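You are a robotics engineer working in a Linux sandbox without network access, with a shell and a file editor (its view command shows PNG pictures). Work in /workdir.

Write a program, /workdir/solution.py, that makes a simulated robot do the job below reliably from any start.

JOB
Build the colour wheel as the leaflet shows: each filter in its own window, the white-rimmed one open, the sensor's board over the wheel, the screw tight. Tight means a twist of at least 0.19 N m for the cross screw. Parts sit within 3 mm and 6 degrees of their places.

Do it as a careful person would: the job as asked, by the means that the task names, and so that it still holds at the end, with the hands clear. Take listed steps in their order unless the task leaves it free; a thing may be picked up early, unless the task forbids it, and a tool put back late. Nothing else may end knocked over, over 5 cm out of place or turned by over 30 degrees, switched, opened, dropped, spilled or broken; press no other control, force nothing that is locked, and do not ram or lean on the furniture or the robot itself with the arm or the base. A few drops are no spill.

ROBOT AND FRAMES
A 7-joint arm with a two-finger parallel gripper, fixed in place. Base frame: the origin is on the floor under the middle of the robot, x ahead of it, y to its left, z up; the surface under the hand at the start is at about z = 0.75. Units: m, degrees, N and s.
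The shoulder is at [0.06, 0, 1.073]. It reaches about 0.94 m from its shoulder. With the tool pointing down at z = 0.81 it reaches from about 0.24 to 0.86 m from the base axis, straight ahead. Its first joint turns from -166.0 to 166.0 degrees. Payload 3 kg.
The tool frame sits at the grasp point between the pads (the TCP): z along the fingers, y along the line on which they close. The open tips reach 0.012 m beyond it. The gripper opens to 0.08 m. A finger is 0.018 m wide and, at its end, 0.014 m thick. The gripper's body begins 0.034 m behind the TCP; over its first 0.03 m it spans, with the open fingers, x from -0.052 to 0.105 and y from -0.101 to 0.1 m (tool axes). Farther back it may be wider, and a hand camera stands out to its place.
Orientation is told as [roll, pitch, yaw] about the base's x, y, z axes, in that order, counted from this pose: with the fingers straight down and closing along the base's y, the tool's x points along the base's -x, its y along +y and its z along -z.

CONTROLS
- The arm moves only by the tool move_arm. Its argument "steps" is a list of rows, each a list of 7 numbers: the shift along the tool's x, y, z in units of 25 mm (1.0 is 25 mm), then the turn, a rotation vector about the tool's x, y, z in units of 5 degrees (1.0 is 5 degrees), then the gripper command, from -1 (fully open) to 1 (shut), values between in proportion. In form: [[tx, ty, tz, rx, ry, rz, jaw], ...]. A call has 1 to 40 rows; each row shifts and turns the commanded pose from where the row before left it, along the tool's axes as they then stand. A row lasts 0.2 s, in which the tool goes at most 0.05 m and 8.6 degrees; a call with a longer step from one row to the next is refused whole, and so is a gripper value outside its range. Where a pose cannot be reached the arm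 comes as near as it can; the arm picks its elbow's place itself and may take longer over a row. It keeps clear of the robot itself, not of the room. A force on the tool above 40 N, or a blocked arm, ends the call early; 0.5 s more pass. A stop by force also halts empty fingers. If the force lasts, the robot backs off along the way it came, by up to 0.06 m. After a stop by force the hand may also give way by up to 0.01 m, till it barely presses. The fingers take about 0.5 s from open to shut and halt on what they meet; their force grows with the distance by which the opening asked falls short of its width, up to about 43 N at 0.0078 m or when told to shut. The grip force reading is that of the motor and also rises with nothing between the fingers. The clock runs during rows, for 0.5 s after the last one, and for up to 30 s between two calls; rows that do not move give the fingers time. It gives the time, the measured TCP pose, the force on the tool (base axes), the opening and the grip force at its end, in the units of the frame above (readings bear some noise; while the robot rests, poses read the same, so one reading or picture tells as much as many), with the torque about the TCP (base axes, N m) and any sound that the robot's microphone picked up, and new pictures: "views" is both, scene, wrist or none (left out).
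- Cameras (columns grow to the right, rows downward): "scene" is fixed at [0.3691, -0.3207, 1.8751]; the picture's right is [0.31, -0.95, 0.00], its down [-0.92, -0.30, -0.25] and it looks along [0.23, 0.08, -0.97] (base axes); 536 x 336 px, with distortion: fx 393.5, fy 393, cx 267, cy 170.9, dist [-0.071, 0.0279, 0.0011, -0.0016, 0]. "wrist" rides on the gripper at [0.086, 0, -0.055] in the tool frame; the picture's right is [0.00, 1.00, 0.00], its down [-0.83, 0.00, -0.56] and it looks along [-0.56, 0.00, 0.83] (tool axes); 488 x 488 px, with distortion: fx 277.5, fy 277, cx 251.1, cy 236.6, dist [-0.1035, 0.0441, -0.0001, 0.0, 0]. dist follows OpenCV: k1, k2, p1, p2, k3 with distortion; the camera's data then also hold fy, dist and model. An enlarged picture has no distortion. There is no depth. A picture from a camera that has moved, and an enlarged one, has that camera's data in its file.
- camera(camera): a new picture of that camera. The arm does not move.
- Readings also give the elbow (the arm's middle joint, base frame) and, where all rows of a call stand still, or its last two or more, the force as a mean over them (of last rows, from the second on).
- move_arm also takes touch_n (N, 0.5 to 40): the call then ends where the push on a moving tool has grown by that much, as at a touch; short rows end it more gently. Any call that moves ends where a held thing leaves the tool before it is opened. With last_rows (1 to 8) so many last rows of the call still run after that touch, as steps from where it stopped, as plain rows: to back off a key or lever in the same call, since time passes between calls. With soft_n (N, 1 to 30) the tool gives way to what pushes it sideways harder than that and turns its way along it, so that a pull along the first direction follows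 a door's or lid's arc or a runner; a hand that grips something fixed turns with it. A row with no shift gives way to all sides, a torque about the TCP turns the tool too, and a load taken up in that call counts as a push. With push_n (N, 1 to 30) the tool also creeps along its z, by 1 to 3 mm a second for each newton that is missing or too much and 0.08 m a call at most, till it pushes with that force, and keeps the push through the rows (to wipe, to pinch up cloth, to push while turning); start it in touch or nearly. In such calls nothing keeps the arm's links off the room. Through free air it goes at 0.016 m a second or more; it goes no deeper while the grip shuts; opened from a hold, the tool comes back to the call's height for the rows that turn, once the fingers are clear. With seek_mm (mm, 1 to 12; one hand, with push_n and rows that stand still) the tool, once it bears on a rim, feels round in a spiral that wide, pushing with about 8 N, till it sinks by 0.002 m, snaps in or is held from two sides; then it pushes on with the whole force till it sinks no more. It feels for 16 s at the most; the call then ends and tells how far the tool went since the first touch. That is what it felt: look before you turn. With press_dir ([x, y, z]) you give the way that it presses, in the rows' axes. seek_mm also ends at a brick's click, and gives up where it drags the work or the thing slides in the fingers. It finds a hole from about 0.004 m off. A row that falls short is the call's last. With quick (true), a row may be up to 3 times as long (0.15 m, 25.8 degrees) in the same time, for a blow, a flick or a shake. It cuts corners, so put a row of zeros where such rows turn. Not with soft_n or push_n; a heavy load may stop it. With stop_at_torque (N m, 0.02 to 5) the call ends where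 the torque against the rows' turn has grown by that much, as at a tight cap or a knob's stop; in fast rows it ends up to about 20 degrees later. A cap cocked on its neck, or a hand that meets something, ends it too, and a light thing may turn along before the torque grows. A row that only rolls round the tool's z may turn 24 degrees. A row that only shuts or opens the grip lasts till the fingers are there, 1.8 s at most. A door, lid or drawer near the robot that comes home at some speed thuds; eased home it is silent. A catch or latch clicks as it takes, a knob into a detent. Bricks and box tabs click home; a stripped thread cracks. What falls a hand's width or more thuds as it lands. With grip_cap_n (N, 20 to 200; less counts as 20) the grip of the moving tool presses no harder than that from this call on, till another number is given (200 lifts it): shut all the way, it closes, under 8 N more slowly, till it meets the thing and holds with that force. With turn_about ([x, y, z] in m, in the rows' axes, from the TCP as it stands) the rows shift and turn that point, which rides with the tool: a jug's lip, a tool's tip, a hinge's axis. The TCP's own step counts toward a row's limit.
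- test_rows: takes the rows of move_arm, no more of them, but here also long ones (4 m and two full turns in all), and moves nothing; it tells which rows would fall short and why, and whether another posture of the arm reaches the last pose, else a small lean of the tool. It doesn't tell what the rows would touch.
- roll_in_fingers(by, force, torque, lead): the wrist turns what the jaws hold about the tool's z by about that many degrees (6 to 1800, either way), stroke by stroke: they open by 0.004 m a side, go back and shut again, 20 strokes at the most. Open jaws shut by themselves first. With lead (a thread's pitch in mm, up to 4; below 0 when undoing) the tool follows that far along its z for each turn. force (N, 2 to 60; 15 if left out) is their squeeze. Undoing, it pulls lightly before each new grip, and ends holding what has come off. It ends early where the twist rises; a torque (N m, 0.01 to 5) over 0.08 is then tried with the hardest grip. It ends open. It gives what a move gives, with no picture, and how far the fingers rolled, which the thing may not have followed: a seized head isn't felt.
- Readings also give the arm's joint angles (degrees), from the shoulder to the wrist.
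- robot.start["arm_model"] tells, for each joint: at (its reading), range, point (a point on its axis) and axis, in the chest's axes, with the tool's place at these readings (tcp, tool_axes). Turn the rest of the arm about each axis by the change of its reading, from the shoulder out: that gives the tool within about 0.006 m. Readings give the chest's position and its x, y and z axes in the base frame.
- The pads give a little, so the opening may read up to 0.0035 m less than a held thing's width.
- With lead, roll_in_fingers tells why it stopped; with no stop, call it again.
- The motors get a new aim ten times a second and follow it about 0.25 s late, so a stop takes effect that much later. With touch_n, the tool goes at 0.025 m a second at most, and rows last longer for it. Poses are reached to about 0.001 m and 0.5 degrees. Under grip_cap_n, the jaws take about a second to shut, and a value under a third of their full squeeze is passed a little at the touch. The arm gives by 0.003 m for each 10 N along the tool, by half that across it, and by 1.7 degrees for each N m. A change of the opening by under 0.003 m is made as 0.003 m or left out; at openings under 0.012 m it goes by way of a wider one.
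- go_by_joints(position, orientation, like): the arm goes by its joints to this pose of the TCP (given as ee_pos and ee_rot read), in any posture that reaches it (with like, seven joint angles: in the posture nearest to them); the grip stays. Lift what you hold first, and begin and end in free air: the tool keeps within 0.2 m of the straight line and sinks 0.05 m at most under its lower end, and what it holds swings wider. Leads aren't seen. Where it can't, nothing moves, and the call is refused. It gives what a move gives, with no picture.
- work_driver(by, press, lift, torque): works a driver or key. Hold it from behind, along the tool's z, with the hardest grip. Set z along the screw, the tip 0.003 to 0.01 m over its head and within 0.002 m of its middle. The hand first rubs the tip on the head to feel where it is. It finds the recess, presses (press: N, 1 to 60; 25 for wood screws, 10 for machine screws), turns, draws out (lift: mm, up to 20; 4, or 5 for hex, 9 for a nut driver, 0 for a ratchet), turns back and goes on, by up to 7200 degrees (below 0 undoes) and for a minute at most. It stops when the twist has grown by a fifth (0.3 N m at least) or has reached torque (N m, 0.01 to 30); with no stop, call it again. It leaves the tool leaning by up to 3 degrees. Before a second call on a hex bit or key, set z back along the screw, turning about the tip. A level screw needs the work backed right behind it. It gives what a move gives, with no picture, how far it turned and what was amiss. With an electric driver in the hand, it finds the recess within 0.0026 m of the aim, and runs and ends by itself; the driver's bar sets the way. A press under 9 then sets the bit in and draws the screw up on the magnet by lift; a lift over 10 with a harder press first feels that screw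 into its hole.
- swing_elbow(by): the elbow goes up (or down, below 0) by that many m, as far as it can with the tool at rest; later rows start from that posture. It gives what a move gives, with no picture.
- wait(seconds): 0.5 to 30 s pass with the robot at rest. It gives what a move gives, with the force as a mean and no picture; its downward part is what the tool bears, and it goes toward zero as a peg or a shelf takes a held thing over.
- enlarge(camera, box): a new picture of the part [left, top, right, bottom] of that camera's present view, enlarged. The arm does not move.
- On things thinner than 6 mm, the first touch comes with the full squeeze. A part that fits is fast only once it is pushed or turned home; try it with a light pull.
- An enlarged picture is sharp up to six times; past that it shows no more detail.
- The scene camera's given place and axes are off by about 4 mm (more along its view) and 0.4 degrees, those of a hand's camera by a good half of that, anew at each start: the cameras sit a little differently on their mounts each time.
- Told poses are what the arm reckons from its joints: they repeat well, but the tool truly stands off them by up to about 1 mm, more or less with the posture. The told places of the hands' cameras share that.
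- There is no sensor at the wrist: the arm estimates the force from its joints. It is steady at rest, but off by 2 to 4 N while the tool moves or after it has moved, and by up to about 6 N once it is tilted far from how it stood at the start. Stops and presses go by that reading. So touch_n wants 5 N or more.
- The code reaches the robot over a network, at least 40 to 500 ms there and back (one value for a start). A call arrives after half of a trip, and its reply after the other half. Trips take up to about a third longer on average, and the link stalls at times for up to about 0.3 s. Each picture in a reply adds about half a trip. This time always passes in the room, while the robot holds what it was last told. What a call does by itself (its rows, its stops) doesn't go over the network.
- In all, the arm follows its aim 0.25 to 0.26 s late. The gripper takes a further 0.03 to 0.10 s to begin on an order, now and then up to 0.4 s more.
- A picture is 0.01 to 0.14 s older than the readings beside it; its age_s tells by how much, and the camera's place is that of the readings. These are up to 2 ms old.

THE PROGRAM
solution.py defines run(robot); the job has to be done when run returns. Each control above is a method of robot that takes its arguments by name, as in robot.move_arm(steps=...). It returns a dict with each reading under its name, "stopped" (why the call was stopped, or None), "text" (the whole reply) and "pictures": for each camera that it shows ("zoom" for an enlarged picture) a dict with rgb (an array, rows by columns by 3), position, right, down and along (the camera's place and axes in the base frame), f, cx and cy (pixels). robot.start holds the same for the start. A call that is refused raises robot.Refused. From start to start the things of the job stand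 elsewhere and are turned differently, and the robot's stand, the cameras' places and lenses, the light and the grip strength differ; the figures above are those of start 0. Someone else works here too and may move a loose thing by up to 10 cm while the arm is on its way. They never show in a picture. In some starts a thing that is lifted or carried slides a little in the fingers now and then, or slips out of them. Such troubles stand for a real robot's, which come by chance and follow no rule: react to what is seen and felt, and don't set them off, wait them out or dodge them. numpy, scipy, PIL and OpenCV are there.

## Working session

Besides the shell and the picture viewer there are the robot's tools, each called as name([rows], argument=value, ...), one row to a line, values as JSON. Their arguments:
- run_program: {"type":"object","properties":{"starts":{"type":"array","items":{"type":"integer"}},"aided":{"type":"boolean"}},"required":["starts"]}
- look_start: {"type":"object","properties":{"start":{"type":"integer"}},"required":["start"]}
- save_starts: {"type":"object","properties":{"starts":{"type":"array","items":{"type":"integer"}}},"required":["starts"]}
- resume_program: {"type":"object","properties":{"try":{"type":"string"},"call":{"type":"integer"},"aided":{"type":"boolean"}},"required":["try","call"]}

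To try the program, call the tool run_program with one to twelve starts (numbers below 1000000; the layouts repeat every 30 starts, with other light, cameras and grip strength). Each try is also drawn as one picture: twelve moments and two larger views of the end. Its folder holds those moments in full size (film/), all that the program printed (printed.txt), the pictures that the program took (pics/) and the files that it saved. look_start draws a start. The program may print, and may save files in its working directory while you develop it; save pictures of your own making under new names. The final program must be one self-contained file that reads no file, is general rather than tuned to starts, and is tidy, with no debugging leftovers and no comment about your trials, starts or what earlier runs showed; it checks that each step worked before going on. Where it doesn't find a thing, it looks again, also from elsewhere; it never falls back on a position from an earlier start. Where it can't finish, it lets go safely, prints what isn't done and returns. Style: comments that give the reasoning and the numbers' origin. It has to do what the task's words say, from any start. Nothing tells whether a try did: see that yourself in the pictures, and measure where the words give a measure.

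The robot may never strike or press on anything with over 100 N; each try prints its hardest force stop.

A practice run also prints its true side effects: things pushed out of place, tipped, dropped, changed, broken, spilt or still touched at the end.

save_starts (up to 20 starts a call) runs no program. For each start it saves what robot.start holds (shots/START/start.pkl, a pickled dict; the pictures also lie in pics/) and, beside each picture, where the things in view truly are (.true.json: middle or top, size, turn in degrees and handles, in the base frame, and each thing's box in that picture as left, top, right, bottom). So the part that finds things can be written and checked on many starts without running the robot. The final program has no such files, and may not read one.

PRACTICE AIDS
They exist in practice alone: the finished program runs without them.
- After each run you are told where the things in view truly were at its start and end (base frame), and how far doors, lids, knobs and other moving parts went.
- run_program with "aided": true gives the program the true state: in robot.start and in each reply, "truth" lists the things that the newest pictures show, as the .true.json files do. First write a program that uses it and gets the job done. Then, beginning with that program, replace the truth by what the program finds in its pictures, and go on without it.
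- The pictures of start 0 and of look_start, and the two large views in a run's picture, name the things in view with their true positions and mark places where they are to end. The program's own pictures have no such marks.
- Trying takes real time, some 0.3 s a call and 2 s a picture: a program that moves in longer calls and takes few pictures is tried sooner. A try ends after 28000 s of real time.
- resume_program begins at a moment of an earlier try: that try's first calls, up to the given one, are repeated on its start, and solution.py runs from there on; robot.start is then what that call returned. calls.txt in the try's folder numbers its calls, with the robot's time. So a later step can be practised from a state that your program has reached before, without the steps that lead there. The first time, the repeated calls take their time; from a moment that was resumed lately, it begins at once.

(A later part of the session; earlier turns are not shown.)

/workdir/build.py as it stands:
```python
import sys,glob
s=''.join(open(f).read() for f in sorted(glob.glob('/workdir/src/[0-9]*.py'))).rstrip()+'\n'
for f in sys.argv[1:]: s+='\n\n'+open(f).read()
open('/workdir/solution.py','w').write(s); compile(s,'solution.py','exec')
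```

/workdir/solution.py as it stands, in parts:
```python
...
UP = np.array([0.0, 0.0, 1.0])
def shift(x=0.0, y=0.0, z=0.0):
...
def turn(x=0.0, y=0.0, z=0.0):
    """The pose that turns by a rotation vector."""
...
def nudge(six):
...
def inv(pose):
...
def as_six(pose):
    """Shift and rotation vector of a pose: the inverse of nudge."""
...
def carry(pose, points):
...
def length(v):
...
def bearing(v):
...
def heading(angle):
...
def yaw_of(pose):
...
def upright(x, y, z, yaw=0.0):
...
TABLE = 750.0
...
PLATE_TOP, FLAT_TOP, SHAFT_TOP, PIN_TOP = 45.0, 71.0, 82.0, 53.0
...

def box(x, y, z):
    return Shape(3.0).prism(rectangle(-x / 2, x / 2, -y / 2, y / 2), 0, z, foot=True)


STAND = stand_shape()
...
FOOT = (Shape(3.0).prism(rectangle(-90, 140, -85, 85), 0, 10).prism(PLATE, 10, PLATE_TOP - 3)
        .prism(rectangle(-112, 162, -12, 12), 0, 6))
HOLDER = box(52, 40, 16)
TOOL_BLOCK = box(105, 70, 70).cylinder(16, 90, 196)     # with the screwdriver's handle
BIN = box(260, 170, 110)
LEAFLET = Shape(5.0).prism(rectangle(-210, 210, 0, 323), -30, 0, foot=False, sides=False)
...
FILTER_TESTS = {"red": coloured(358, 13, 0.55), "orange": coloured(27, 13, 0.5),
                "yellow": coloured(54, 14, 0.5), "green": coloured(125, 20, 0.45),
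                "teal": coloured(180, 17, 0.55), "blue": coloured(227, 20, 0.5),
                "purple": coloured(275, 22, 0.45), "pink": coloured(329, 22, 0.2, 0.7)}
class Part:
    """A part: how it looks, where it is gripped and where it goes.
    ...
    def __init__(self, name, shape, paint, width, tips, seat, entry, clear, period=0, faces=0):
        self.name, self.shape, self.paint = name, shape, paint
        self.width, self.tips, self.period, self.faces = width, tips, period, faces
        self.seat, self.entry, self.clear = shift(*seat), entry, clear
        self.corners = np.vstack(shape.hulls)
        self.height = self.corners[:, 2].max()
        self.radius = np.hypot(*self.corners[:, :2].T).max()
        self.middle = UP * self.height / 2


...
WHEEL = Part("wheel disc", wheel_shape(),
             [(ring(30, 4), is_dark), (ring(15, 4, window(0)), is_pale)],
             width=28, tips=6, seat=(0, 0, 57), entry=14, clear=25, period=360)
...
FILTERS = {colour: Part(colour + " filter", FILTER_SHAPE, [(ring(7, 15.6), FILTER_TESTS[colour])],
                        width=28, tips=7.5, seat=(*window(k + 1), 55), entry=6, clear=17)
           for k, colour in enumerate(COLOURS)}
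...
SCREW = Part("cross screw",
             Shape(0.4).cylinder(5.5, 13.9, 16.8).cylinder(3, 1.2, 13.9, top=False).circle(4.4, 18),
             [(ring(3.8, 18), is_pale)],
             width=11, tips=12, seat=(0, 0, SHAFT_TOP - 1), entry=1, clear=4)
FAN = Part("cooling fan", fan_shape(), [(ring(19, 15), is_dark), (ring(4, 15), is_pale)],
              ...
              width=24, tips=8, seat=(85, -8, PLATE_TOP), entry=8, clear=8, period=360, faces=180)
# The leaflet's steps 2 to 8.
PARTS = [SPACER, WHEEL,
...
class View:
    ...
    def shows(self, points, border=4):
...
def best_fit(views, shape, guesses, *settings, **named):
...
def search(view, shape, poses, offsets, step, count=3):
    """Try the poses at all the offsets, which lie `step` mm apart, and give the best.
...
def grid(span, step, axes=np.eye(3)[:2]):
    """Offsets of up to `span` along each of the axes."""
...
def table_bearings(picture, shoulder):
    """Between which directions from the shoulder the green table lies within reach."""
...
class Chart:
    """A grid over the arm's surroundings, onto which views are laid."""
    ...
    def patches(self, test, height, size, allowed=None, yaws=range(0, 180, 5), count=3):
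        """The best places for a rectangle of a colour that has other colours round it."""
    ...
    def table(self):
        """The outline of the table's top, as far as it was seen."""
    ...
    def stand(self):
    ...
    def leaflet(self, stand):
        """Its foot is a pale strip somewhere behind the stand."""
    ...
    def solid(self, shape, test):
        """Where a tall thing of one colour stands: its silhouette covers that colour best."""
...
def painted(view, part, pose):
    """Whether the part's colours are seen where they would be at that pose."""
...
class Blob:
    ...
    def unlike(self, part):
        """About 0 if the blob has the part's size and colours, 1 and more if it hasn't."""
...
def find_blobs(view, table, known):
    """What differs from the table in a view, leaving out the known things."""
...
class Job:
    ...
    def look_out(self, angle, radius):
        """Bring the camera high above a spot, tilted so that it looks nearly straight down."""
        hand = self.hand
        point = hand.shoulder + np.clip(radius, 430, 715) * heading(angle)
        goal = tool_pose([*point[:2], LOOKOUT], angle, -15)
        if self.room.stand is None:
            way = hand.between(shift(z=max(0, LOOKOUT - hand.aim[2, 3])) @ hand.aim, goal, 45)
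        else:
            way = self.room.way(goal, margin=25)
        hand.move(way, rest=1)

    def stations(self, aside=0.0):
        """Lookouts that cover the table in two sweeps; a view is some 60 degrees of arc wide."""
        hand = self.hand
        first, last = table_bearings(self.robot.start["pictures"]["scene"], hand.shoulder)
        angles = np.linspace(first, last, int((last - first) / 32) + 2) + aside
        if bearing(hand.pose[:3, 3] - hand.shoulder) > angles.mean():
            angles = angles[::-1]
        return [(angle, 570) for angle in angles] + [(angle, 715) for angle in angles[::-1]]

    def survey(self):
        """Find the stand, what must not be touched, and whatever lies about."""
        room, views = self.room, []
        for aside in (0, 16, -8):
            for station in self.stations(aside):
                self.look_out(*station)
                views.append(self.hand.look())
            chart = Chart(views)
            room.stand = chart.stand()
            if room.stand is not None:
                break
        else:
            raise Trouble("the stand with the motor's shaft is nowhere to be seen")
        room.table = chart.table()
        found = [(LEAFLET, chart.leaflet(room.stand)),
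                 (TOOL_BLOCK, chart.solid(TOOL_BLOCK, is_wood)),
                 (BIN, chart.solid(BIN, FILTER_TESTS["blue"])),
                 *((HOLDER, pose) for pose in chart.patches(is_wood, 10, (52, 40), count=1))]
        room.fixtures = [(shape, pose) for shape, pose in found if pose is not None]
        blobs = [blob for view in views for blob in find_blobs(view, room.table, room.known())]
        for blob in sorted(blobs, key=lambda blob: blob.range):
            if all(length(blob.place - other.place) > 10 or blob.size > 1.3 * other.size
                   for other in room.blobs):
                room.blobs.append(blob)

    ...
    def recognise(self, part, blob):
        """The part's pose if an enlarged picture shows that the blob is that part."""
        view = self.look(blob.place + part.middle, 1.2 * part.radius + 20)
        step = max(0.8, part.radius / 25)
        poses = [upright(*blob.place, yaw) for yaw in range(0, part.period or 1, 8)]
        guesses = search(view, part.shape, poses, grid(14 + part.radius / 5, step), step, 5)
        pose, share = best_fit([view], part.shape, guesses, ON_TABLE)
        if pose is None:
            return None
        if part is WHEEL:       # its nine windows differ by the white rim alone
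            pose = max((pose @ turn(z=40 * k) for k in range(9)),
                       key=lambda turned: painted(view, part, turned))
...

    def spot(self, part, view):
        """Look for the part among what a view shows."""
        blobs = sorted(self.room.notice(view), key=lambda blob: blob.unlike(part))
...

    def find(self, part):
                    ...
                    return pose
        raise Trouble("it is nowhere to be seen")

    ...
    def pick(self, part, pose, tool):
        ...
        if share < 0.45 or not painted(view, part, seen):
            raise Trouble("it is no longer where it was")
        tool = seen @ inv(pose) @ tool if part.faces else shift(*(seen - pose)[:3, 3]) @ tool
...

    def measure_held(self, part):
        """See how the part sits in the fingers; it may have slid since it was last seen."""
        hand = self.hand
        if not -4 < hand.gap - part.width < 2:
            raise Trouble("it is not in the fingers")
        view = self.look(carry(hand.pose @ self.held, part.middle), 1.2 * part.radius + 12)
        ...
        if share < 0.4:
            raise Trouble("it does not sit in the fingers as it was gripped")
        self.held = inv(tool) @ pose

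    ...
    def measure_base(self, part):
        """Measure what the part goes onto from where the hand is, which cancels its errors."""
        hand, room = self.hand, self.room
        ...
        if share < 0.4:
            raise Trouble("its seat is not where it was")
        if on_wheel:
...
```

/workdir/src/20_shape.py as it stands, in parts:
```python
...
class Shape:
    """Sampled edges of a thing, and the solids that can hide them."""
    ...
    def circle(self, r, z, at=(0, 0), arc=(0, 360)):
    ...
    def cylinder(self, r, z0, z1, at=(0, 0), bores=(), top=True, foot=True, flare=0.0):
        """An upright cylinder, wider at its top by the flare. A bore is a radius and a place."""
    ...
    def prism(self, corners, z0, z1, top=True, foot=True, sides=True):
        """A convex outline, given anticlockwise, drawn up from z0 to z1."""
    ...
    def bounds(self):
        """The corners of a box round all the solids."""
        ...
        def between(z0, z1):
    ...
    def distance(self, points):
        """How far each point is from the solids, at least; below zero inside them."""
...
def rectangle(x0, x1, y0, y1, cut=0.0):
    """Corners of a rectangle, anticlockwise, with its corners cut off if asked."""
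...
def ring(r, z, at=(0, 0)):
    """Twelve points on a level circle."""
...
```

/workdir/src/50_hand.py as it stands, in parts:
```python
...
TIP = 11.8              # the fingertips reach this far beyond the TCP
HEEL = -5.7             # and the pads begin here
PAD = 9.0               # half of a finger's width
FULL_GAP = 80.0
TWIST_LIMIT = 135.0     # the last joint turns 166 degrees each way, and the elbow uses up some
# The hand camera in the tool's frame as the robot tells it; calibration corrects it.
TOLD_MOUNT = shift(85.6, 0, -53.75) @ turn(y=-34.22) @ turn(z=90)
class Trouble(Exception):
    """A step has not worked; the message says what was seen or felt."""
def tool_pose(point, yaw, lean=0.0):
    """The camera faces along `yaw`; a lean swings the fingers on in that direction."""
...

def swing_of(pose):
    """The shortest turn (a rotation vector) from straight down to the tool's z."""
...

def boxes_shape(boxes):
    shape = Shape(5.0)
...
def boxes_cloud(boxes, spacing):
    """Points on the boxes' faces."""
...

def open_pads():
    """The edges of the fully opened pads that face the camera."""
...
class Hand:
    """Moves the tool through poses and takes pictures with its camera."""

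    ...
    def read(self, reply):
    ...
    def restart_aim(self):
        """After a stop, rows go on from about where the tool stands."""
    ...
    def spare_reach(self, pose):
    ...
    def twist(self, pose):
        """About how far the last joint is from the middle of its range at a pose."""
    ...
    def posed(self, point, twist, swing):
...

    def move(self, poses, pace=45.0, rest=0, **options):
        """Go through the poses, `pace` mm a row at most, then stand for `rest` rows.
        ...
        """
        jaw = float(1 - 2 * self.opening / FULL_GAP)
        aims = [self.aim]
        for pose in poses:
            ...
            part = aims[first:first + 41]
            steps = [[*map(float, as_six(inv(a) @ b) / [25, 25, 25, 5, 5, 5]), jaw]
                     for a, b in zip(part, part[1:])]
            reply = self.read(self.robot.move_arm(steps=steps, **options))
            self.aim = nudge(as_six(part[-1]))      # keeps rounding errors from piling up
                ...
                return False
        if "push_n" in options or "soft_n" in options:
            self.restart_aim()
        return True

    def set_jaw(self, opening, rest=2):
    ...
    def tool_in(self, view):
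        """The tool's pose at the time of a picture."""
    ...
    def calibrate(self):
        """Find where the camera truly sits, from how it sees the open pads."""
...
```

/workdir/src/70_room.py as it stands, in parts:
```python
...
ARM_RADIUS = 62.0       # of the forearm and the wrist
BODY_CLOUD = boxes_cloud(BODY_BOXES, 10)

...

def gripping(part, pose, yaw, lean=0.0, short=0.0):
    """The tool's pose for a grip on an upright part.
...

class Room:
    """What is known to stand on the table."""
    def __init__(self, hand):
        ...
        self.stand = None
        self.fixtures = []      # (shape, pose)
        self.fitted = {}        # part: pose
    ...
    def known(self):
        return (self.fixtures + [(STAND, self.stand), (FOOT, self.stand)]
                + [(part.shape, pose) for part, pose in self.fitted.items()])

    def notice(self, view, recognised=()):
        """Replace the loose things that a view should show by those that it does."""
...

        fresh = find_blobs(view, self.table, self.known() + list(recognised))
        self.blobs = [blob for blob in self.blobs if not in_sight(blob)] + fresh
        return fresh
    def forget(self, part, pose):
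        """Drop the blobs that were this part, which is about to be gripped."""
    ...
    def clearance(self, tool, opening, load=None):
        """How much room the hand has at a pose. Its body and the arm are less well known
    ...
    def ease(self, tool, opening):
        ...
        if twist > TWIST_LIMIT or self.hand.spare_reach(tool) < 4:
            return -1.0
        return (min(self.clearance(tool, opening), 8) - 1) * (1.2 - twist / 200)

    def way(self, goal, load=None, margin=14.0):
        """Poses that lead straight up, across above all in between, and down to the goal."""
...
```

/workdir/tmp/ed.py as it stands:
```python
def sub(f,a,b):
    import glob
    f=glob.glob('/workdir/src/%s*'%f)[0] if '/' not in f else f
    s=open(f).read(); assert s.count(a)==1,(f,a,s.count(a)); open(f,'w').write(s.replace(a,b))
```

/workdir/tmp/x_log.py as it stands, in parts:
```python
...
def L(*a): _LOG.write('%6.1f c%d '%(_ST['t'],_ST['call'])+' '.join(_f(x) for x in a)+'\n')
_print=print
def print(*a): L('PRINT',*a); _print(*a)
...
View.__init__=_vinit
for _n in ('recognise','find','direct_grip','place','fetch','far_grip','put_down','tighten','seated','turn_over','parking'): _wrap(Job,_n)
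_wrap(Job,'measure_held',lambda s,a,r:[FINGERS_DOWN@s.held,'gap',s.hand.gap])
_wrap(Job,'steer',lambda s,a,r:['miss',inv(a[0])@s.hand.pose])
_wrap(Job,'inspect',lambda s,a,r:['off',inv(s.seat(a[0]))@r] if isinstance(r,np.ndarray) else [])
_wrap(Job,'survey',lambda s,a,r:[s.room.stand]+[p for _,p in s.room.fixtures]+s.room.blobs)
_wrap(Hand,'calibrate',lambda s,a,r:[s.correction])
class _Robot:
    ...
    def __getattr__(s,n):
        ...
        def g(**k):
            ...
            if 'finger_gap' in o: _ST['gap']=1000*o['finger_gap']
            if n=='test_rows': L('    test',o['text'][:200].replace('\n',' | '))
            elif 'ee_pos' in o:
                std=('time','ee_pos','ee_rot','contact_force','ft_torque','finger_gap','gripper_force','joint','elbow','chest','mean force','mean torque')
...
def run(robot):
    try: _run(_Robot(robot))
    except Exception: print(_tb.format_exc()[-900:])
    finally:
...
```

View /workdir/tmp/a.png

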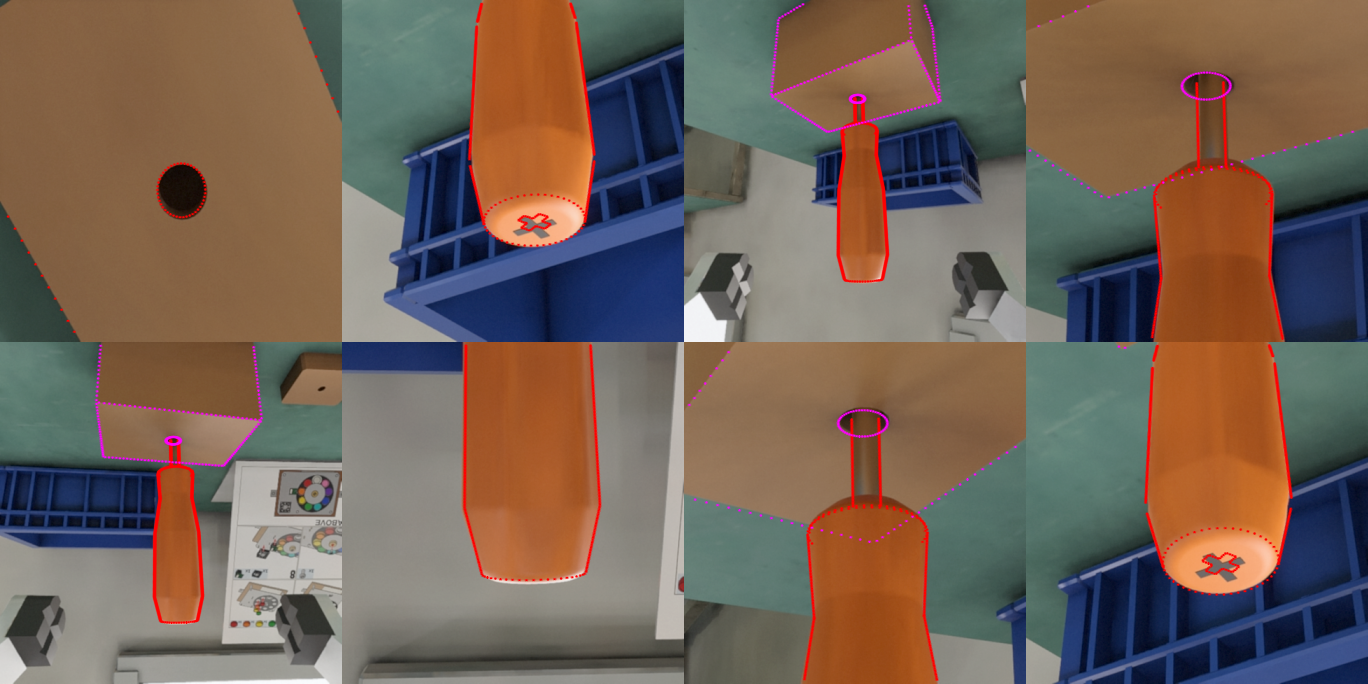

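```bash
cd /workdir && grep -h -A3 -m2 "fall short" runs/00[478]*/printed.txt | cut -c1-400 | head -12; cat > src/80_job.py <<'E'
# ----------------------------------------------------------------------------
# Looking round.
# ----------------------------------------------------------------------------

LOOKOUT = TABLE + 325       # the hand passes over everything here; the leaflet is 280 high
LEVEL = [4, 4, 1, 0, 0, 6]      # slack of a fit for something that stands level


class Finder:
    """Moves the hand camera about to learn where things are."""

    def __init__(self, hand, room):
        self.hand, self.room = hand, room

    def look_out(self, angle, radius):
        """Bring the camera high above a spot, tilted so that it looks nearly straight down."""
        hand = self.hand
        point = hand.shoulder + np.clip(radius, 430, 715) * heading(angle)
        goal = tool_pose([*point[:2], LOOKOUT], angle, -15)
        if self.room.stand is None:
            way = hand.between(shift(z=max(0, LOOKOUT - hand.aim[2, 3])) @ hand.aim, goal, 45)
        else:
            way = self.room.way(goal, margin=25)
        hand.move(way, rest=2)

    def look_over(self, point, aside=0.0):
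        out = (point - self.hand.shoulder)[:2]
        self.look_out(bearing(out) + aside, length(out) + 40)

    def stations(self, aside=0.0):
        """Lookouts that cover the table in two sweeps; a view is some 60 degrees of arc wide."""
        hand = self.hand
        first, last = table_bearings(hand.robot.start["pictures"]["scene"], hand.shoulder)
        angles = np.linspace(first, last, int((last - first) / 32) + 2) + aside
        if bearing(hand.pose[:3, 3] - hand.shoulder) > angles.mean():
            angles = angles[::-1]
        return [(angle, 570) for angle in angles] + [(angle, 715) for angle in angles[::-1]]

    def survey(self):
        """Find the stand, what must not be touched, and whatever lies about."""
        room, views = self.room, []
        for aside in (0, 16, -8):
            for station in self.stations(aside):
                self.look_out(*station)
                views.append(self.hand.look())
            chart = Chart(views)
            if room.stand is None:
                room.stand = chart.stand()
            if room.stand is not None:
                break
        else:
            raise Trouble("the stand with the motor's shaft is nowhere to be seen")
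        room.table = chart.table()
        found = {LEAFLET: chart.leaflet(room.stand),
                 BLOCK: chart.solid(BLOCK_WITH_DRIVER, is_wood),
                 BIN: chart.solid(BIN, FILTER_TESTS["blue"]),
                 HOLDER: next(iter(chart.patches(is_wood, 10, (52, 40), count=1)), None)}
        room.fixtures = {shape: pose for shape, pose in found.items() if pose is not None}
        if BLOCK in room.fixtures:
            room.fixtures[DRIVER.shape] = room.fixtures[BLOCK] @ DRIVER.seat
        blobs = [blob for view in views for blob in room.notice(view)]
        room.blobs = []
        for blob in sorted(blobs, key=lambda blob: blob.range):
            if all(length(blob.place - other.place) > 10 or blob.size > 1.3 * other.size
                   for other in room.blobs):
                room.blobs.append(blob)

    def look(self, point=None, radius=None, at=()):
        """A picture in which all known things but those looked at hide what is behind them."""
        view = self.hand.look(point, radius)
        view.blockers += [thing for thing in self.room.known() if thing[0] not in at]
        return view

    def close_up(self, part, pose, margin=10):
        return self.look(carry(pose, part.middle), part.extent + margin, at=[DRIVER.shape])

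    def recognise(self, part, blob):
        """The part's pose if an enlarged picture shows that the blob is that part."""
        view = self.close_up(part, shift(*blob.place), 20)
        step = max(0.8, part.radius / 25)
        poses = [upright(*blob.place, yaw) for yaw in range(0, part.period or 1, 8)]
        guesses = search(view, part.shape, poses, grid(14 + part.radius / 5, step), step, 5)
        pose, share = best_fit([view], part.shape, guesses, LEVEL)
        if pose is None:
            return None
        if part is WHEEL:       # its nine windows differ by the white rim alone
            pose = max((pose @ turn(z=40 * k) for k in range(9)),
                       key=lambda turned: painted(view, part, turned))
        return pose if share > 0.55 and painted(view, part, pose) else None

    def spot(self, part, view):
        """Look for the part among what a view shows."""
        blobs = sorted(self.room.notice(view), key=lambda blob: blob.unlike(part))
        for blob in blobs[:4]:
            pose = self.recognise(part, blob) if blob.unlike(part) < 1.5 else None
            if pose is not None:
                self.room.notice(view, [(part.shape, pose)])
                self.room.forget(part, pose)
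                return pose
        return None

    def find(self, part, last_seen=None):
        """Look where the part or something like it was seen, then all over the table."""
        likely = sorted(self.room.blobs, key=lambda blob: blob.unlike(part))[:3]
        for place in [blob.place for blob in likely] if last_seen is None else [last_seen]:
            self.look_over(place)
            pose = self.spot(part, self.hand.look(place, 150 + part.radius))
            if pose is not None:
                return pose
        for aside in (0, 16):
            for station in self.stations(aside):
                self.look_out(*station)
                pose = self.spot(part, self.hand.look())
                if pose is not None:
                    return pose
        raise Trouble("it is nowhere to be seen")

    def find_fixture(self, shape, name):
        """Measure the tool block or the holder anew, and search the table if it has gone."""
        for aside in (0, -14, 14):
            pose = self.room.fixtures.get(shape)
            if pose is not None:
                self.look_over(pose[:3, 3], aside)
                view = self.look(carry(pose, shape.bounds.mean(0)), length(shape.bounds[0]) + 40,
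                                 at=[shape])
                guesses = search(view, shape, [pose @ turn(z=yaw) for yaw in range(-12, 13, 3)],
                                 grid(20, 2), 2)
                pose, share = best_fit([view], shape, guesses, LEVEL, reach=3)
                if share > 0.5:
                    self.room.fixtures[shape] = pose
                    return pose
            self.survey()
        raise Trouble(f"the {name} is nowhere to be seen")


# ----------------------------------------------------------------------------
# Picking up, carrying and setting down.
# ----------------------------------------------------------------------------

PLAY = 10.0                 # the jaws open this much wider than a part


class Job:
    def __init__(self, robot):
        self.robot = robot
        self.hand = Hand(robot)
        self.room = Room(self.hand)
        self.finder = Finder(self.hand, self.room)
        self.held = None        # the pose, in the tool's frame, of the part in the fingers

    def choose_grip(self, part, pose, leans, seat=None):
        """The best grip with the least lean; given a seat, one that also serves there."""
        hand, room, opening = self.hand, self.room, part.width + PLAY

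        @functools.lru_cache(maxsize=None)
        def ease_at_seat(yaw, lean):
            return max(room.ease(seat @ turned @ grip(part, yaw, lean), opening)
                       for turned in part.turns)

        options = []
        for lean, askew, short in itertools.product(leans, (0, -14, 14, -28, 28), (0, 4, 7)):
            if askew and (seat is not None or not part.faces) or short and abs(lean) < 30:
                continue
            cost = abs(lean) / 6 + abs(askew) / 3 + short
            if len(options) > 5 and 8.4 - cost < options[5][0]:
                continue
            for yaw in range(askew, 360 + askew, part.faces or 10):
                ease = room.ease(pose @ grip(part, yaw, lean, short), opening)
                if ease > 0 and seat is not None:
                    ease = min(ease, 8 * ease_at_seat(yaw % (part.period or 10), lean))
                if ease > 0:
                    options.append((ease - cost, grip(part, yaw, lean, short)))
            options.sort(key=lambda option: -option[0])
        return next((tool for _, tool in options[:12] if hand.can_reach(pose @ tool)), None)

    def go(self, goal, part=None):
        """Take the hand, and the part in it, to a pose in free air."""
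        load = None if part is None else carry(self.held, part.cloud)
        if not self.hand.move(self.room.way(goal, load), pace=45 if part is None else 25, rest=2):
            raise Trouble("the hand did not get where it was to go")

    def steer(self, goal, tolerance=0.3):
        """Bring the tool gently to a pose, as exactly as its sticking joints allow."""
        for _ in range(5):
            if not self.hand.move([goal], pace=5, rest=2, touch_n=12):
                raise Trouble("the hand met something in its way")
            if length((goal - self.hand.pose)[:3, 3] * [1, 1, 0.5]) < tolerance:
                break

    def reach_round(self, part, pose, hold):
        """Bring the open fingers round the part, looking again on the way. Gives its pose."""
        hand = self.hand
        above = shift(z=part.height - part.tips + 8)
        hand.opening = part.width + PLAY
        self.go(above @ pose @ hold)
        view = self.finder.close_up(part, pose)
        guesses = search(view, part.shape, [pose], grid(6, 0.6), 0.6)
        slack = [4, 4, 0, 1, 1, 0] if part is DRIVER else LEVEL
        pose, share = best_fit([view], part.shape, guesses, slack, reach=1.5, pivot=part.middle)
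        if share < 0.45 or part in FILTERS.values() and not painted(view, part, pose):
            raise Trouble("it is no longer where it was")
        self.steer(above @ pose @ hold, 2.0)
        self.steer(pose @ hold, 0.5)
        return pose

    def pick(self, part, pose, hold, lift=12):
        hand = self.hand
        pose = self.reach_round(part, pose, hold)
        hand.set_jaw(0)
        self.held = inv(hand.pose) @ pose
        hand.move([pose @ shift(z=lift) @ inv(pose) @ hand.aim], pace=8, rest=2)
        self.measure_held(part)

    def measure_held(self, part):
        """See how the part sits in the fingers; it may have slid since it was last seen."""
        hand = self.hand
        if hand.gap < part.width - 5:
            raise Trouble("it is not in the fingers")
        view = self.finder.close_up(part, hand.pose @ self.held, 12)
        tool = hand.tool_in(view)
        tilted = [tool @ about_pads(*angles) @ self.held
                  for angles in itertools.product((0, -4, 4), (0, -5, 5), (0,))]
        guesses = search(view, part.shape, tilted, grid(5, 0.5, tool[:3, [0, 2]].T), 0.5)
        slack = [1, 1, 1, 3, 3, 3 if part.period else 0]
        pose, share = best_fit([view], part.shape, guesses + tilted[:1], slack, reach=1.0,
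                               pivot=carry(inv(self.held), PADS))
        if share < 0.4:
            raise Trouble("it does not sit in the fingers as it was gripped")
        self.held = inv(tool) @ pose

    def lower(self, tool, force=8):
        """Go straight down to a pose's height or a touch. Tells how far above it that ended."""
        hand = self.hand
        hand.move([shift(z=tool[2, 3] - hand.aim[2, 3]) @ hand.aim], pace=2, rest=2, touch_n=force)
        return hand.pose[2, 3] - tool[2, 3]

    def let_go(self, part):
        hand = self.hand
        hand.set_jaw(max(hand.gap, part.width) + PLAY)
        self.held = None
        hand.move([shift(z=part.height - part.tips + 14) @ hand.aim], pace=12, rest=2)

    def best_turn(self, part, seat):
        """Of the turns in which the held part fits a seat, the one that suits the arm best."""
        eases = [self.room.ease(seat @ turned @ inv(self.held), part.width + PLAY)
                 for turned in part.turns]
        for best in np.argsort(eases)[::-1][:8]:
            if self.hand.can_reach(seat @ part.turns[best] @ inv(self.held)):
                return part.turns[best]
        raise Trouble("the arm cannot bring it to its place as it is held")

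    def park(self, part):
        """Set the held part down on a free spot from which it can be taken and fitted."""
        hand, room = self.hand, self.room
        now = hand.pose @ self.held
        for spot in room.free_spots(now[:3, 3], part.radius + 45)[:12]:
            swept = bearing(spot - hand.shoulder) - bearing(now[:3, 3] - hand.shoulder)
            for yaw in (0, -45, 45, -90, 90) if part.faces else (0,):
                pose = upright(*spot, yaw_of(now) + swept + yaw)
                tool = pose @ inv(self.held)
                if (room.ease(tool, part.width + PLAY) > 0 and hand.can_reach(tool)
                        and self.choose_grip(part, pose, [0], room.seat(part)) is not None):
                    self.go(shift(z=15) @ tool, part)
                    self.measure_held(part)
                    self.steer(shift(z=6) @ pose @ inv(self.held), 2.0)
                    self.lower(shift(z=-3) @ pose @ inv(self.held))
                    self.let_go(part)
                    return spot
        raise Trouble("there is no free spot to set it down on")

    # Fitting ---------------------------------------------------------------

    def measure_base(self, part):
        """Measure what the part goes onto from where the hand is, which cancels its errors."""
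        hand, room = self.hand, self.room
        on_wheel = part in FILTERS.values()
        shape, pose = (WHEEL.shape, room.fitted[WHEEL]) if on_wheel else (STAND, room.stand)
        mouth = carry(room.seat(part), UP * part.entry)
        views = [self.finder.look(at=[shape, FOOT]), self.finder.look(mouth, 30, at=[shape, FOOT])]
        for view in views:
            view.blockers.append((part.shape, hand.tool_in(view) @ self.held))
        guesses = search(views[0], shape, [pose], grid(5, 0.7), 0.7) + [pose]
        slack = [2, 2, 1, 1, 1, 3] if on_wheel else [2, 2, 1, 0.3, 0.3, 0.4]
        pose, share = best_fit(views, shape, guesses, slack, pivot=carry(inv(pose), mouth))
        if share < 0.4:
            raise Trouble("its seat is not where it was")
        if on_wheel:
            room.fitted[WHEEL] = pose
        else:
            room.stand = pose

    def place(self, part):
        room = self.room
        turned = self.best_turn(part, room.seat(part))

        def tool_at(height):
            return room.seat(part) @ shift(z=height) @ turned @ inv(self.held)

        self.go(tool_at(part.clear + 12), part)
        self.measure_held(part)
        self.measure_base(part)
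        self.steer(tool_at(part.clear + 6), 2.0)
        self.steer(tool_at(part.entry + 2.5))
        return self.lower(tool_at(-0.5))

    def inspect(self, part, guess):
        view = self.finder.close_up(part, guess)
        guesses = search(view, part.shape, [guess], grid(8, 0.5, UP[None]), 0.5) + [guess]
        pose, share = best_fit([view], part.shape, guesses, [1, 1, 1, 2, 2, 3 if part.period else 0],
                               reach=1.5, pivot=part.middle)
        return pose

    def install(self, part):
        room, last_seen = self.room, None
        for _ in range(3):
            pose = self.finder.find(part, last_seen)
            hold = self.choose_grip(part, pose, LEANS if part is SCREW else LEANS[:5],
                                    room.seat(part))
            if hold is not None:
                break
            hold = self.choose_grip(part, pose, LEANS)
            if hold is None:
                raise Trouble("no grip")
            self.pick(part, pose, hold)
            last_seen = self.park(part)
        self.pick(part, pose, hold)
        self.place(part)
        guess = self.hand.pose @ self.held
        self.let_go(part)
        room.fitted[part] = self.inspect(part, guess)

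    # The screw -------------------------------------------------------------

    def take_driver(self):
        room = self.room
        pose = self.finder.find_fixture(BLOCK, "tool block") @ DRIVER.seat
        del room.fixtures[DRIVER.shape]
        hold = self.choose_grip(DRIVER, pose, range(0, 70, 5))
        if hold is None:
            raise Trouble("the screwdriver is out of reach")
        room.fixtures[DRIVER.shape] = pose
        self.pick(DRIVER, pose, hold, DRIVER.clear + 12)
        del room.fixtures[DRIVER.shape]
        return hold

    def swivel(self, hold):
        """Stand the driver's tip in the holder's hole and swing the hand round its handle."""
        hand = self.hand
        socket = self.room.fixtures[HOLDER] @ shift(z=16)
        yaw = bearing(socket[:3, 3] - hand.shoulder) + 90
        socket = upright(*socket[:3, 3], yaw - bearing(inv(self.held)[:3, 1]))
        self.go(shift(z=15) @ socket @ inv(self.held), DRIVER)
        self.measure_held(DRIVER)
        self.steer(shift(z=3) @ socket @ inv(self.held))
        self.lower(shift(z=-12) @ socket @ inv(self.held))
        hand.set_jaw(hand.gap - 1, rest=4)
        start = hand.aim
        angle = lean_of(hold) - lean_of(inv(self.held))
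        pose = hand.pose @ self.held
        hand.move([start @ about_pads(y=a) for a in np.linspace(0, -angle, int(abs(angle) / 2) + 2)],
                  rest=2)
        hand.set_jaw(0)
        self.held = inv(hand.pose) @ pose
        hand.move([shift(z=20) @ hand.aim], pace=8, rest=2)
        self.measure_held(DRIVER)

    def drive(self, torque):
        hand = self.hand
        head = carry(self.room.fitted[SCREW], UP * SCREW.height)
        tool = hand.posed(head, 0, np.zeros(3))

        def tool_at(height):
            return shift(*(head + UP * height - carry(tool, self.held[:3, 3]))) @ tool

        self.go(tool_at(15), DRIVER)
        self.measure_held(DRIVER)
        self.steer(tool_at(5))
        self.finder.look(head, 15)
        hand.read(self.robot.work_driver(by=3600, press=10, lift=4, torque=torque))
        hand.restart_aim()
        self.finder.look(head, 15)
        hand.move([shift(z=15) @ hand.aim], pace=8, rest=2)
        self.room.fitted[SCREW] = self.inspect(SCREW, self.room.fitted.pop(SCREW))

    def return_driver(self, hold):
        seat = self.room.fixtures[BLOCK] @ DRIVER.seat
        seat = seat @ turn(z=bearing(hold[:3, 1]) - bearing(inv(self.held)[:3, 1]))
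        self.go(shift(z=DRIVER.clear + 12) @ seat @ inv(self.held), DRIVER)
        self.measure_held(DRIVER)
        self.steer(shift(z=DRIVER.entry + 3) @ seat @ inv(self.held))
        self.lower(seat @ inv(self.held), 12)
        self.let_go(DRIVER)
        self.room.fixtures[DRIVER.shape] = seat


def run(robot):
    pass
E
cd tmp && python3 - <<'E'
from ed import sub
sub('30','''HOLDER = box(52, 40, 16)
TOOL_BLOCK = box(105, 70, 70).cylinder(16, 90, 196)     # with the screwdriver's handle
''','''HOLDER = Shape(1.5).prism(rectangle(-26, 26, -20, 20, 2), 0, 16, sides=False).circle(2.85, 16)
BLOCK = box(105, 70, 70).circle(5.3, 70)
BLOCK_WITH_DRIVER = box(105, 70, 70).cylinder(14, 95, 196)
''')
sub('30','''        self.corners = np.vstack(shape.hulls)
        self.height = self.corners[:, 2].max()
        self.radius = np.hypot(*self.corners[:, :2].T).max()
        self.middle = UP * self.height / 2
''','''        self.turns = [turn(z=yaw) for yaw in range(0, 360, period or 10)]
        self.corners = np.vstack(shape.hulls)
        self.cloud = boxes_cloud([shape.bounds[[0, -1]].T], 10)
        self.height = self.corners[:, 2].max()
        self.radius = np.hypot(*self.corners[:, :2].T).max()
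        self.middle = UP * self.height / 2
        self.extent = np.hypot(self.radius, self.height / 2)
        # The diameter of a disc as large as the part looks from some 20 degrees aside.
        area = cv2.contourArea(cv2.convexHull(self.corners[:, :2].astype(np.float32)))
        self.size = np.sqrt(4 / np.pi * (area + 0.35 * self.height * np.sqrt(area)))
''')
sub('30','seat=(0, 0, SHAFT_TOP - 1), entry=1, clear=4','seat=(0, 0, SHAFT_TOP - 4), entry=4, clear=6')
sub('30','''# The leaflet's steps''','''DRIVER = Part("screwdriver", driver_shape(), [(ring(8, 190), is_wood)],
              width=30, tips=155, seat=(0, 0, 6), entry=64, clear=64)      # seated in its block
# The leaflet's steps''')
sub('30','''def box(x''','''def driver_shape():
    """The origin is its tip. The handle's six-sided middle has no outline of fixed width."""
    shape = Shape(1.0).cylinder(1, 0, 5, flare=2, top=False, foot=False)
    shape.cylinder(3, 5, 88, top=False, foot=False).cylinder(12.3, 91, 110, flare=-1.2, top=False)
    shape.prism(ring(15, 0)[:, :2], 125, 177, top=False, foot=False, sides=False)
    return shape.cylinder(12.6, 185, 189.3, flare=-1.1, foot=False)


def box(x''')
s=open('../src/50_hand.py').read(); a=s.index('def boxes_shape'); b=s.index('def open_pads')
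open('../src/20_shape.py','a').write(s[a:b]); open('../src/50_hand.py','w').write(s[:a]+s[b:])
sub('50','FULL_GAP = 80.0\n','PADS = UP * (TIP + HEEL) / 2      # between the pads\' middles\nFULL_GAP = 80.0\n')
sub('50','TWIST_LIMIT = 135.0','TWIST_LIMIT = 140.0')
sub('50','''def swing_of''','''def lean_of(pose):
    return float(np.degrees(np.arctan2(-pose[2, 0], -pose[2, 2])))


def about_pads(x=0.0, y=0.0, z=0.0):
    return shift(*PADS) @ turn(x, y, z) @ shift(*-PADS)


def swing_of''')
sub('50','''    def move(self, poses''','''    def rows(self, aims):
        jaw = float(1 - 2 * self.opening / FULL_GAP)
        return [[*map(float, as_six(inv(a) @ b) / [25, 25, 25, 5, 5, 5]), jaw]
                for a, b in zip(aims, aims[1:])]

    def can_reach(self, goal):
        reply = self.robot.test_rows(steps=self.rows(self.between(self.aim, goal, 80)))
        return not reply["would fall short"]

    def move(self, poses''')
sub('50','''        jaw = float(1 - 2 * self.opening / FULL_GAP)
        aims = [self.aim]''','''        aims = [self.aim]''')
sub('50','''            steps = [[*map(float, as_six(inv(a) @ b) / [25, 25, 25, 5, 5, 5]), jaw]
                     for a, b in zip(part, part[1:])]
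            reply = self.read(self.robot.move_arm(steps=steps, **options))''','''            reply = self.read(self.robot.move_arm(steps=self.rows(part), **options))''')
sub('50','''        if "push_n" in options or "soft_n" in options:
            self.restart_aim()
''','''        if rest and poses:
            # Rows are relative, so the robot's aim drifts from the one reckoned here. At rest
            # the tool is off its aim only by what the joints' friction leaves.
            off = as_six(inv(self.pose) @ self.aim) / 2
            self.aim = self.pose @ nudge(np.clip(off, -STICTION, STICTION))
''')
sub('50','FULL_GAP = 80.0\n','FULL_GAP = 80.0\nSTICTION = np.array([0.4, 0.4, 0.4, 0.2, 0.2, 0.2])\n')
s=open('../src/70_room.py').read(); a=s.index('def gripping'); b=s.index('class Room')
open('../src/70_room.py','w').write(s[:a]+'''def grip(part, yaw, lean=0.0, short=0.0):
    """The tool's pose in the part's frame, with the pads beside its axis or `short` of it."""
    cos, sin, _ = heading(lean)
    point = (UP * (part.tips + TIP * cos + (PAD - 2) * abs(sin))       # their corners are rounded
             - heading(yaw) * (PADS[2] * sin + short * np.sign(lean)))
    return tool_pose(point, yaw, lean)


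'''+s[b:])
sub('70','BODY_CLOUD = ','''# Leaning the fingers outwards lengthens the reach, from 800 mm to 895 mm at 48 degrees.
LEANS = [0, 10, -10, 20, -20, 30, -30, 38, -38, -45]
BODY_CLOUD = ''')
sub('70','self.fixtures = []      # (shape, pose)','self.fixtures = {}      # shape: pose')
sub('70','''        return (self.fixtures + [(STAND, self.stand), (FOOT, self.stand)]
                + [(part.shape, pose) for part, pose in self.fitted.items()])
''','''        return [*self.fixtures.items(), (STAND, self.stand), (FOOT, self.stand),
                *((part.shape, pose) for part, pose in self.fitted.items())]

    def seat(self, part):
        """Where the part belongs. The wheel has play on its shaft, and its windows with it."""
        if part in FILTERS.values():
            return self.fitted[WHEEL] @ inv(WHEEL.seat) @ part.seat
        return self.stand @ part.seat
''')
sub('70','''        fresh = find_blobs(view, self.table, self.known() + list(recognised))
''','''        fresh = [blob for blob in find_blobs(view, self.table, self.known() + list(recognised))
                 if length((blob.place - self.hand.shoulder)[:2]) < 930]
''')
sub('70','''    def way(self''','''    def free_spots(self, near, radius):
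        """Spots on the table, in easy reach, with that much room round them; the nearest first."""
        spots = [np.r_[(self.hand.shoulder + out * heading(angle))[:2], TABLE]
                 for out in range(480, 741, 40) for angle in range(-140, 141, 4)]
        return sorted((spot for spot in spots
                       if cv2.pointPolygonTest(self.table, tuple(spot[:2]), True) > radius + 60
                       and self.distance(spot[None], radius) >= radius),
                      key=lambda spot: length(spot - near))

    def way(self''')
sub('70','''            return -1.0
        return (min(self.clearance(tool, opening), 8) - 1) * (1.2 - twist / 200)''','''            return -99.0
        return (min(self.clearance(tool, opening), 7.5) - 0.5) * (1.2 - twist / 200)''')
sub('./x_log.py',"for _n in ('recognise','find','direct_grip','place','fetch','far_grip','put_down','tighten','seated','turn_over','parking'): _wrap(Job,_n)","""_CL=[c for c in list(globals().values()) if isinstance(c,type) and c.__name__ in ('Job','Finder','Handler','Assembly','Screwing','Fitter')]
_w1=_wrap
def _wrap(cls,name,extra=None):
    for c in (_CL if cls is Job else [cls]):
        if name in c.__dict__: _w1(c,name,extra)
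for _n in ('recognise','find','find_fixture','place','park','lower','tighten','seated','turn_over','swivel','drive'): _wrap(Job,_n)
_wrap(Job,'choose_grip',lambda s,a,r:['lean',lean_of(r),'twist',s.hand.twist(a[1]@r),'spare',s.hand.spare_reach(a[1]@r)] if r is not None else [])""")
sub('./x_log.py',"inv(s.seat(a[0]))","inv(s.room.seat(a[0]))")
sub('./x_log.py',"[p for _,p in s.room.fixtures]","list(s.room.fixtures.values())")
sub('./x_log.py',"L('    test',o['text'][:200].replace('\\n',' | '))","L('    test',repr(o.get('would fall short'))[:100],o['text'][:200].replace('\\n',' | '))")
E
cat > x_exp.py <<'E'
def run(robot):
    job=Job(robot); h=job.hand; h.calibrate(); job.finder.survey(); room=job.room
    job.install(SCREW)
    for by in (720,720):
        pose=room.fitted.pop(SCREW); pose=upright(*carry(pose,[0,0,15])-15*UP,bearing(pose[:3,3]-h.shoulder))
        pose=job.reach_round(SCREW,pose,grip(SCREW,45))
        h.read(robot.roll_in_fingers(by=by,lead=1.0)); h.restart_aim(); job.let_go(SCREW)
        room.fitted[SCREW]=job.inspect(SCREW,pose)
    job.finder.find_fixture(HOLDER,'holder')
    hold=job.take_driver()
    job.finder.look(carry(h.pose@job.held,[0,0,5]),15)
    if lean_of(hold)>1: job.swivel(grip(DRIVER,0))
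    for t in (0.3,0.5): job.drive(t)
    if lean_of(hold)>1: job.swivel(hold)
    job.return_driver(hold)
E
cd .. && python3 build.py tmp/x_exp.py tmp/x_log.py; grep -n "fall short" runs/00*/solution.py | head -3
```

```text
(no output)
```

```bash
cd /workdir/tmp && python3 - <<'E'
from ed import sub
sub('60','''        width = 2 * np.sqrt(part.radius * (0.8 * part.radius + 0.3 * part.height))
        return 2 * abs(np.log(self.size / width))''','''        return 2 * abs(np.log(self.size / part.size))''')
sub('80','''                if ease > 0 and seat is not None:''','''                if hand.spare_reach(shift(z=part.height / 2) @ pose @ grip(part, yaw, lean)) < 0:
                    continue
                if ease > 0 and seat is not None:''')
E
cd .. && python3 build.py tmp/x_exp.py tmp/x_log.py
```

```text
(no output)
```

run_program(starts=[3,0])

```text
start 3: the program ran to its end; ended at 40 s after 21 calls; force stops 0; side effects: none; picture: runs/014_start3/film.png
truly, at the start (base frame, m): shaft spacer middle [0.781, 0.267, 0.756], turned -105.0 degrees; wheel disc middle [0.545, 0.506, 0.757], turned 72.0 degrees; red filter middle [0.496, 0.241, 0.758], turned -89.0 degrees; orange filter middle [0.479, 0.086, 0.758], turned -148.0 degrees; yellow filter middle [0.605, 0.018, 0.758], turned 90.0 degrees; green filter middle [0.815, 0.164, 0.758], turned -171.0 degrees; teal filter middle [0.668, 0.077, 0.758], turned -67.0 degrees; blue filter middle [0.683, -0.1, 0.758], turned -115.0 degrees; purple filter middle [0.53, 0.009, 0.758], turned 105.0 degrees; pink filter middle [0.609, 0.09, 0.758], turned 8.0 degrees; retaining disc middle [0.831, 0.385, 0.756], turned -129.0 degrees; home sensor middle [0.762, 0.486, 0.764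], turned 165.0 degrees; cooling fan middle [0.497, 0.688, 0.757], turned 138.0 degrees; cross screw middle [0.681, -0.026, 0.759], turned 143.0 degrees; cross screwdriver middle [0.792, -0.078, 0.851], turned -91.0 degrees; tool block middle [0.792, -0.08, 0.785], turned -91.0 degrees
truly, at the end (base frame, m): shaft spacer middle [0.781, 0.267, 0.756], turned -105.0 degrees; wheel disc middle [0.545, 0.506, 0.757], turned 72.0 degrees; red filter middle [0.496, 0.241, 0.758], turned -89.0 degrees; orange filter middle [0.479, 0.086, 0.758], turned -148.0 degrees; yellow filter middle [0.605, 0.018, 0.758], turned 90.0 degrees; green filter middle [0.815, 0.164, 0.758], turned -171.0 degrees; teal filter middle [0.668, 0.077, 0.758], turned -67.0 degrees; blue filter middle [0.683, -0.1, 0.758], turned -115.0 degrees; purple filter middle [0.53, 0.009, 0.758], turned 105.0 degrees; pink filter middle [0.609, 0.09, 0.758], turned 8.0 degrees; retaining disc middle [0.831, 0.385, 0.756], turned -129.0 degrees; home sensor middle [0.762, 0.486, 0.764], turned 165.0 degrees; cooling fan middle [0.497, 0.688, 0.757], turned 138.0 degrees; cross screw middle [0.681, -0.026, 0.759], turned 143.0 degrees; cross screwdriver middle [0.792, -0.078, 0.851], turned -91.0 degrees; tool block middle [0.792, -0.08, 0.785], turned -91.0 degrees
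^^^^^^^^^^^^
  File "solution.py", line 1537, in run
    job.install(SCREW)
    ~~~~~~~~~~~^^^^^^^
  File "solution.py", line 1452, in install
    hold = self.choose_grip(part, pose, LEANS if part is SCREW else LEANS[:5],
                            room.seat(part))
  File "solution.py", line 1572, in g
    r=f(self,*a,**k); L(name,*a,'->',r,*(extra(self,a,r) if extra else [])); return r
  File "solution.py", line 1309, in choose_grip
    return next((tool for _, tool in options[:12] if hand.can_reach(pose @ tool)), None)
  File "solution.py", line 1309, in <genexpr>
    return next((tool for _, tool in options[:12] if hand.can_reach(pose @ tool)), None)
                                                     ~~~~~~~~~~~~~~^^^^^^^^^^^^^
  File "solution.py", line 761, in can_reach
    return not reply["would fall short"]
               ~~~~~^^^^^^^^^^^^^^^^^^^^
KeyError: 'would fall short'

start 0: the program ran to its end; ended at 44 s after 25 calls; force stops 0; side effects: none; picture: runs/014_start0/film.png
truly, at the start (base frame, m): shaft spacer middle [0.739, -0.058, 0.756], turned -115.0 degrees; wheel disc middle [0.522, 0.006, 0.757], turned -112.0 degrees; red filter middle [0.382, -0.499, 0.758], turned 90.0 degrees; orange filter middle [0.507, -0.37, 0.758], turned 102.0 degrees; yellow filter middle [0.489, -0.427, 0.758], turned 168.0 degrees; green filter middle [0.61, -0.618, 0.758], turned 48.0 degrees; teal filter middle [0.41, -0.389, 0.758], turned 165.0 degrees; blue filter middle [0.768, -0.432, 0.758], turned -92.0 degrees; purple filter middle [0.774, -0.164, 0.758], turned 78.0 degrees; pink filter middle [0.718, -0.536, 0.758], turned 72.0 degrees; retaining disc middle [0.682, 0.2, 0.756], turned 83.0 degrees; home sensor middle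 [0.819, -0.027, 0.764], turned -92.0 degrees; cooling fan middle [0.778, 0.093, 0.757], turned 92.0 degrees; cross screw middle [0.478, -0.207, 0.759], turned 81.0 degrees
truly, at the end (base frame, m): shaft spacer middle [0.739, -0.058, 0.756], turned -115.0 degrees; wheel disc middle [0.522, 0.006, 0.757], turned -112.0 degrees; red filter middle [0.382, -0.499, 0.758], turned 90.0 degrees; orange filter middle [0.507, -0.37, 0.758], turned 102.0 degrees; yellow filter middle [0.489, -0.427, 0.758], turned 168.0 degrees; green filter middle [0.61, -0.618, 0.758], turned 48.0 degrees; teal filter middle [0.41, -0.389, 0.758], turned 165.0 degrees; blue filter middle [0.768, -0.432, 0.758], turned -92.0 degrees; purple filter middle [0.774, -0.164, 0.758], turned 78.0 degrees; pink filter middle [0.718, -0.536, 0.758], turned 72.0 degrees; retaining disc middle [0.682, 0.2, 0.756], turned 83.0 degrees; home sensor middle [0.819, -0.027, 0.764], turned -92.0 degrees; cooling fan middle [0.778, 0.093, 0.757], turned 92.0 degrees; cross screw middle [0.478, -0.207, 0.759], turned 81.0 degrees; screw holder middle [0.695, -0.41, 0.758], turned -90.0 degrees
^^^^^^^^^^^^
  File "solution.py", line 1537, in run
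    job.install(SCREW)
    ~~~~~~~~~~~^^^^^^^
  File "solution.py", line 1452, in install
    hold = self.choose_grip(part, pose, LEANS if part is SCREW else LEANS[:5],
                            room.seat(part))
  File "solution.py", line 1572, in g
    r=f(self,*a,**k); L(name,*a,'->',r,*(extra(self,a,r) if extra else [])); return r
  File "solution.py", line 1309, in choose_grip
    return next((tool for _, tool in options[:12] if hand.can_reach(pose @ tool)), None)
  File "solution.py", line 1309, in <genexpr>
    return next((tool for _, tool in options[:12] if hand.can_reach(pose @ tool)), None)
                                                     ~~~~~~~~~~~~~~^^^^^^^^^^^^^
  File "solution.py", line 761, in can_reach
    return not reply["would fall short"]
               ~~~~~^^^^^^^^^^^^^^^^^^^^
KeyError: 'would fall short'
```

```bash
cd /workdir/tmp && python3 - <<'E'
from ed import sub
sub('50','return not reply["would fall short"]','return not reply.get("would fall short")')
sub('./x_log.py',"print(_tb.format_exc()[-900:])","L(_tb.format_exc()); _print('CRASH',_tb.format_exc()[-150:])")
E
cd .. && python3 build.py tmp/x_exp.py tmp/x_log.py
```

```text
(no output)
```

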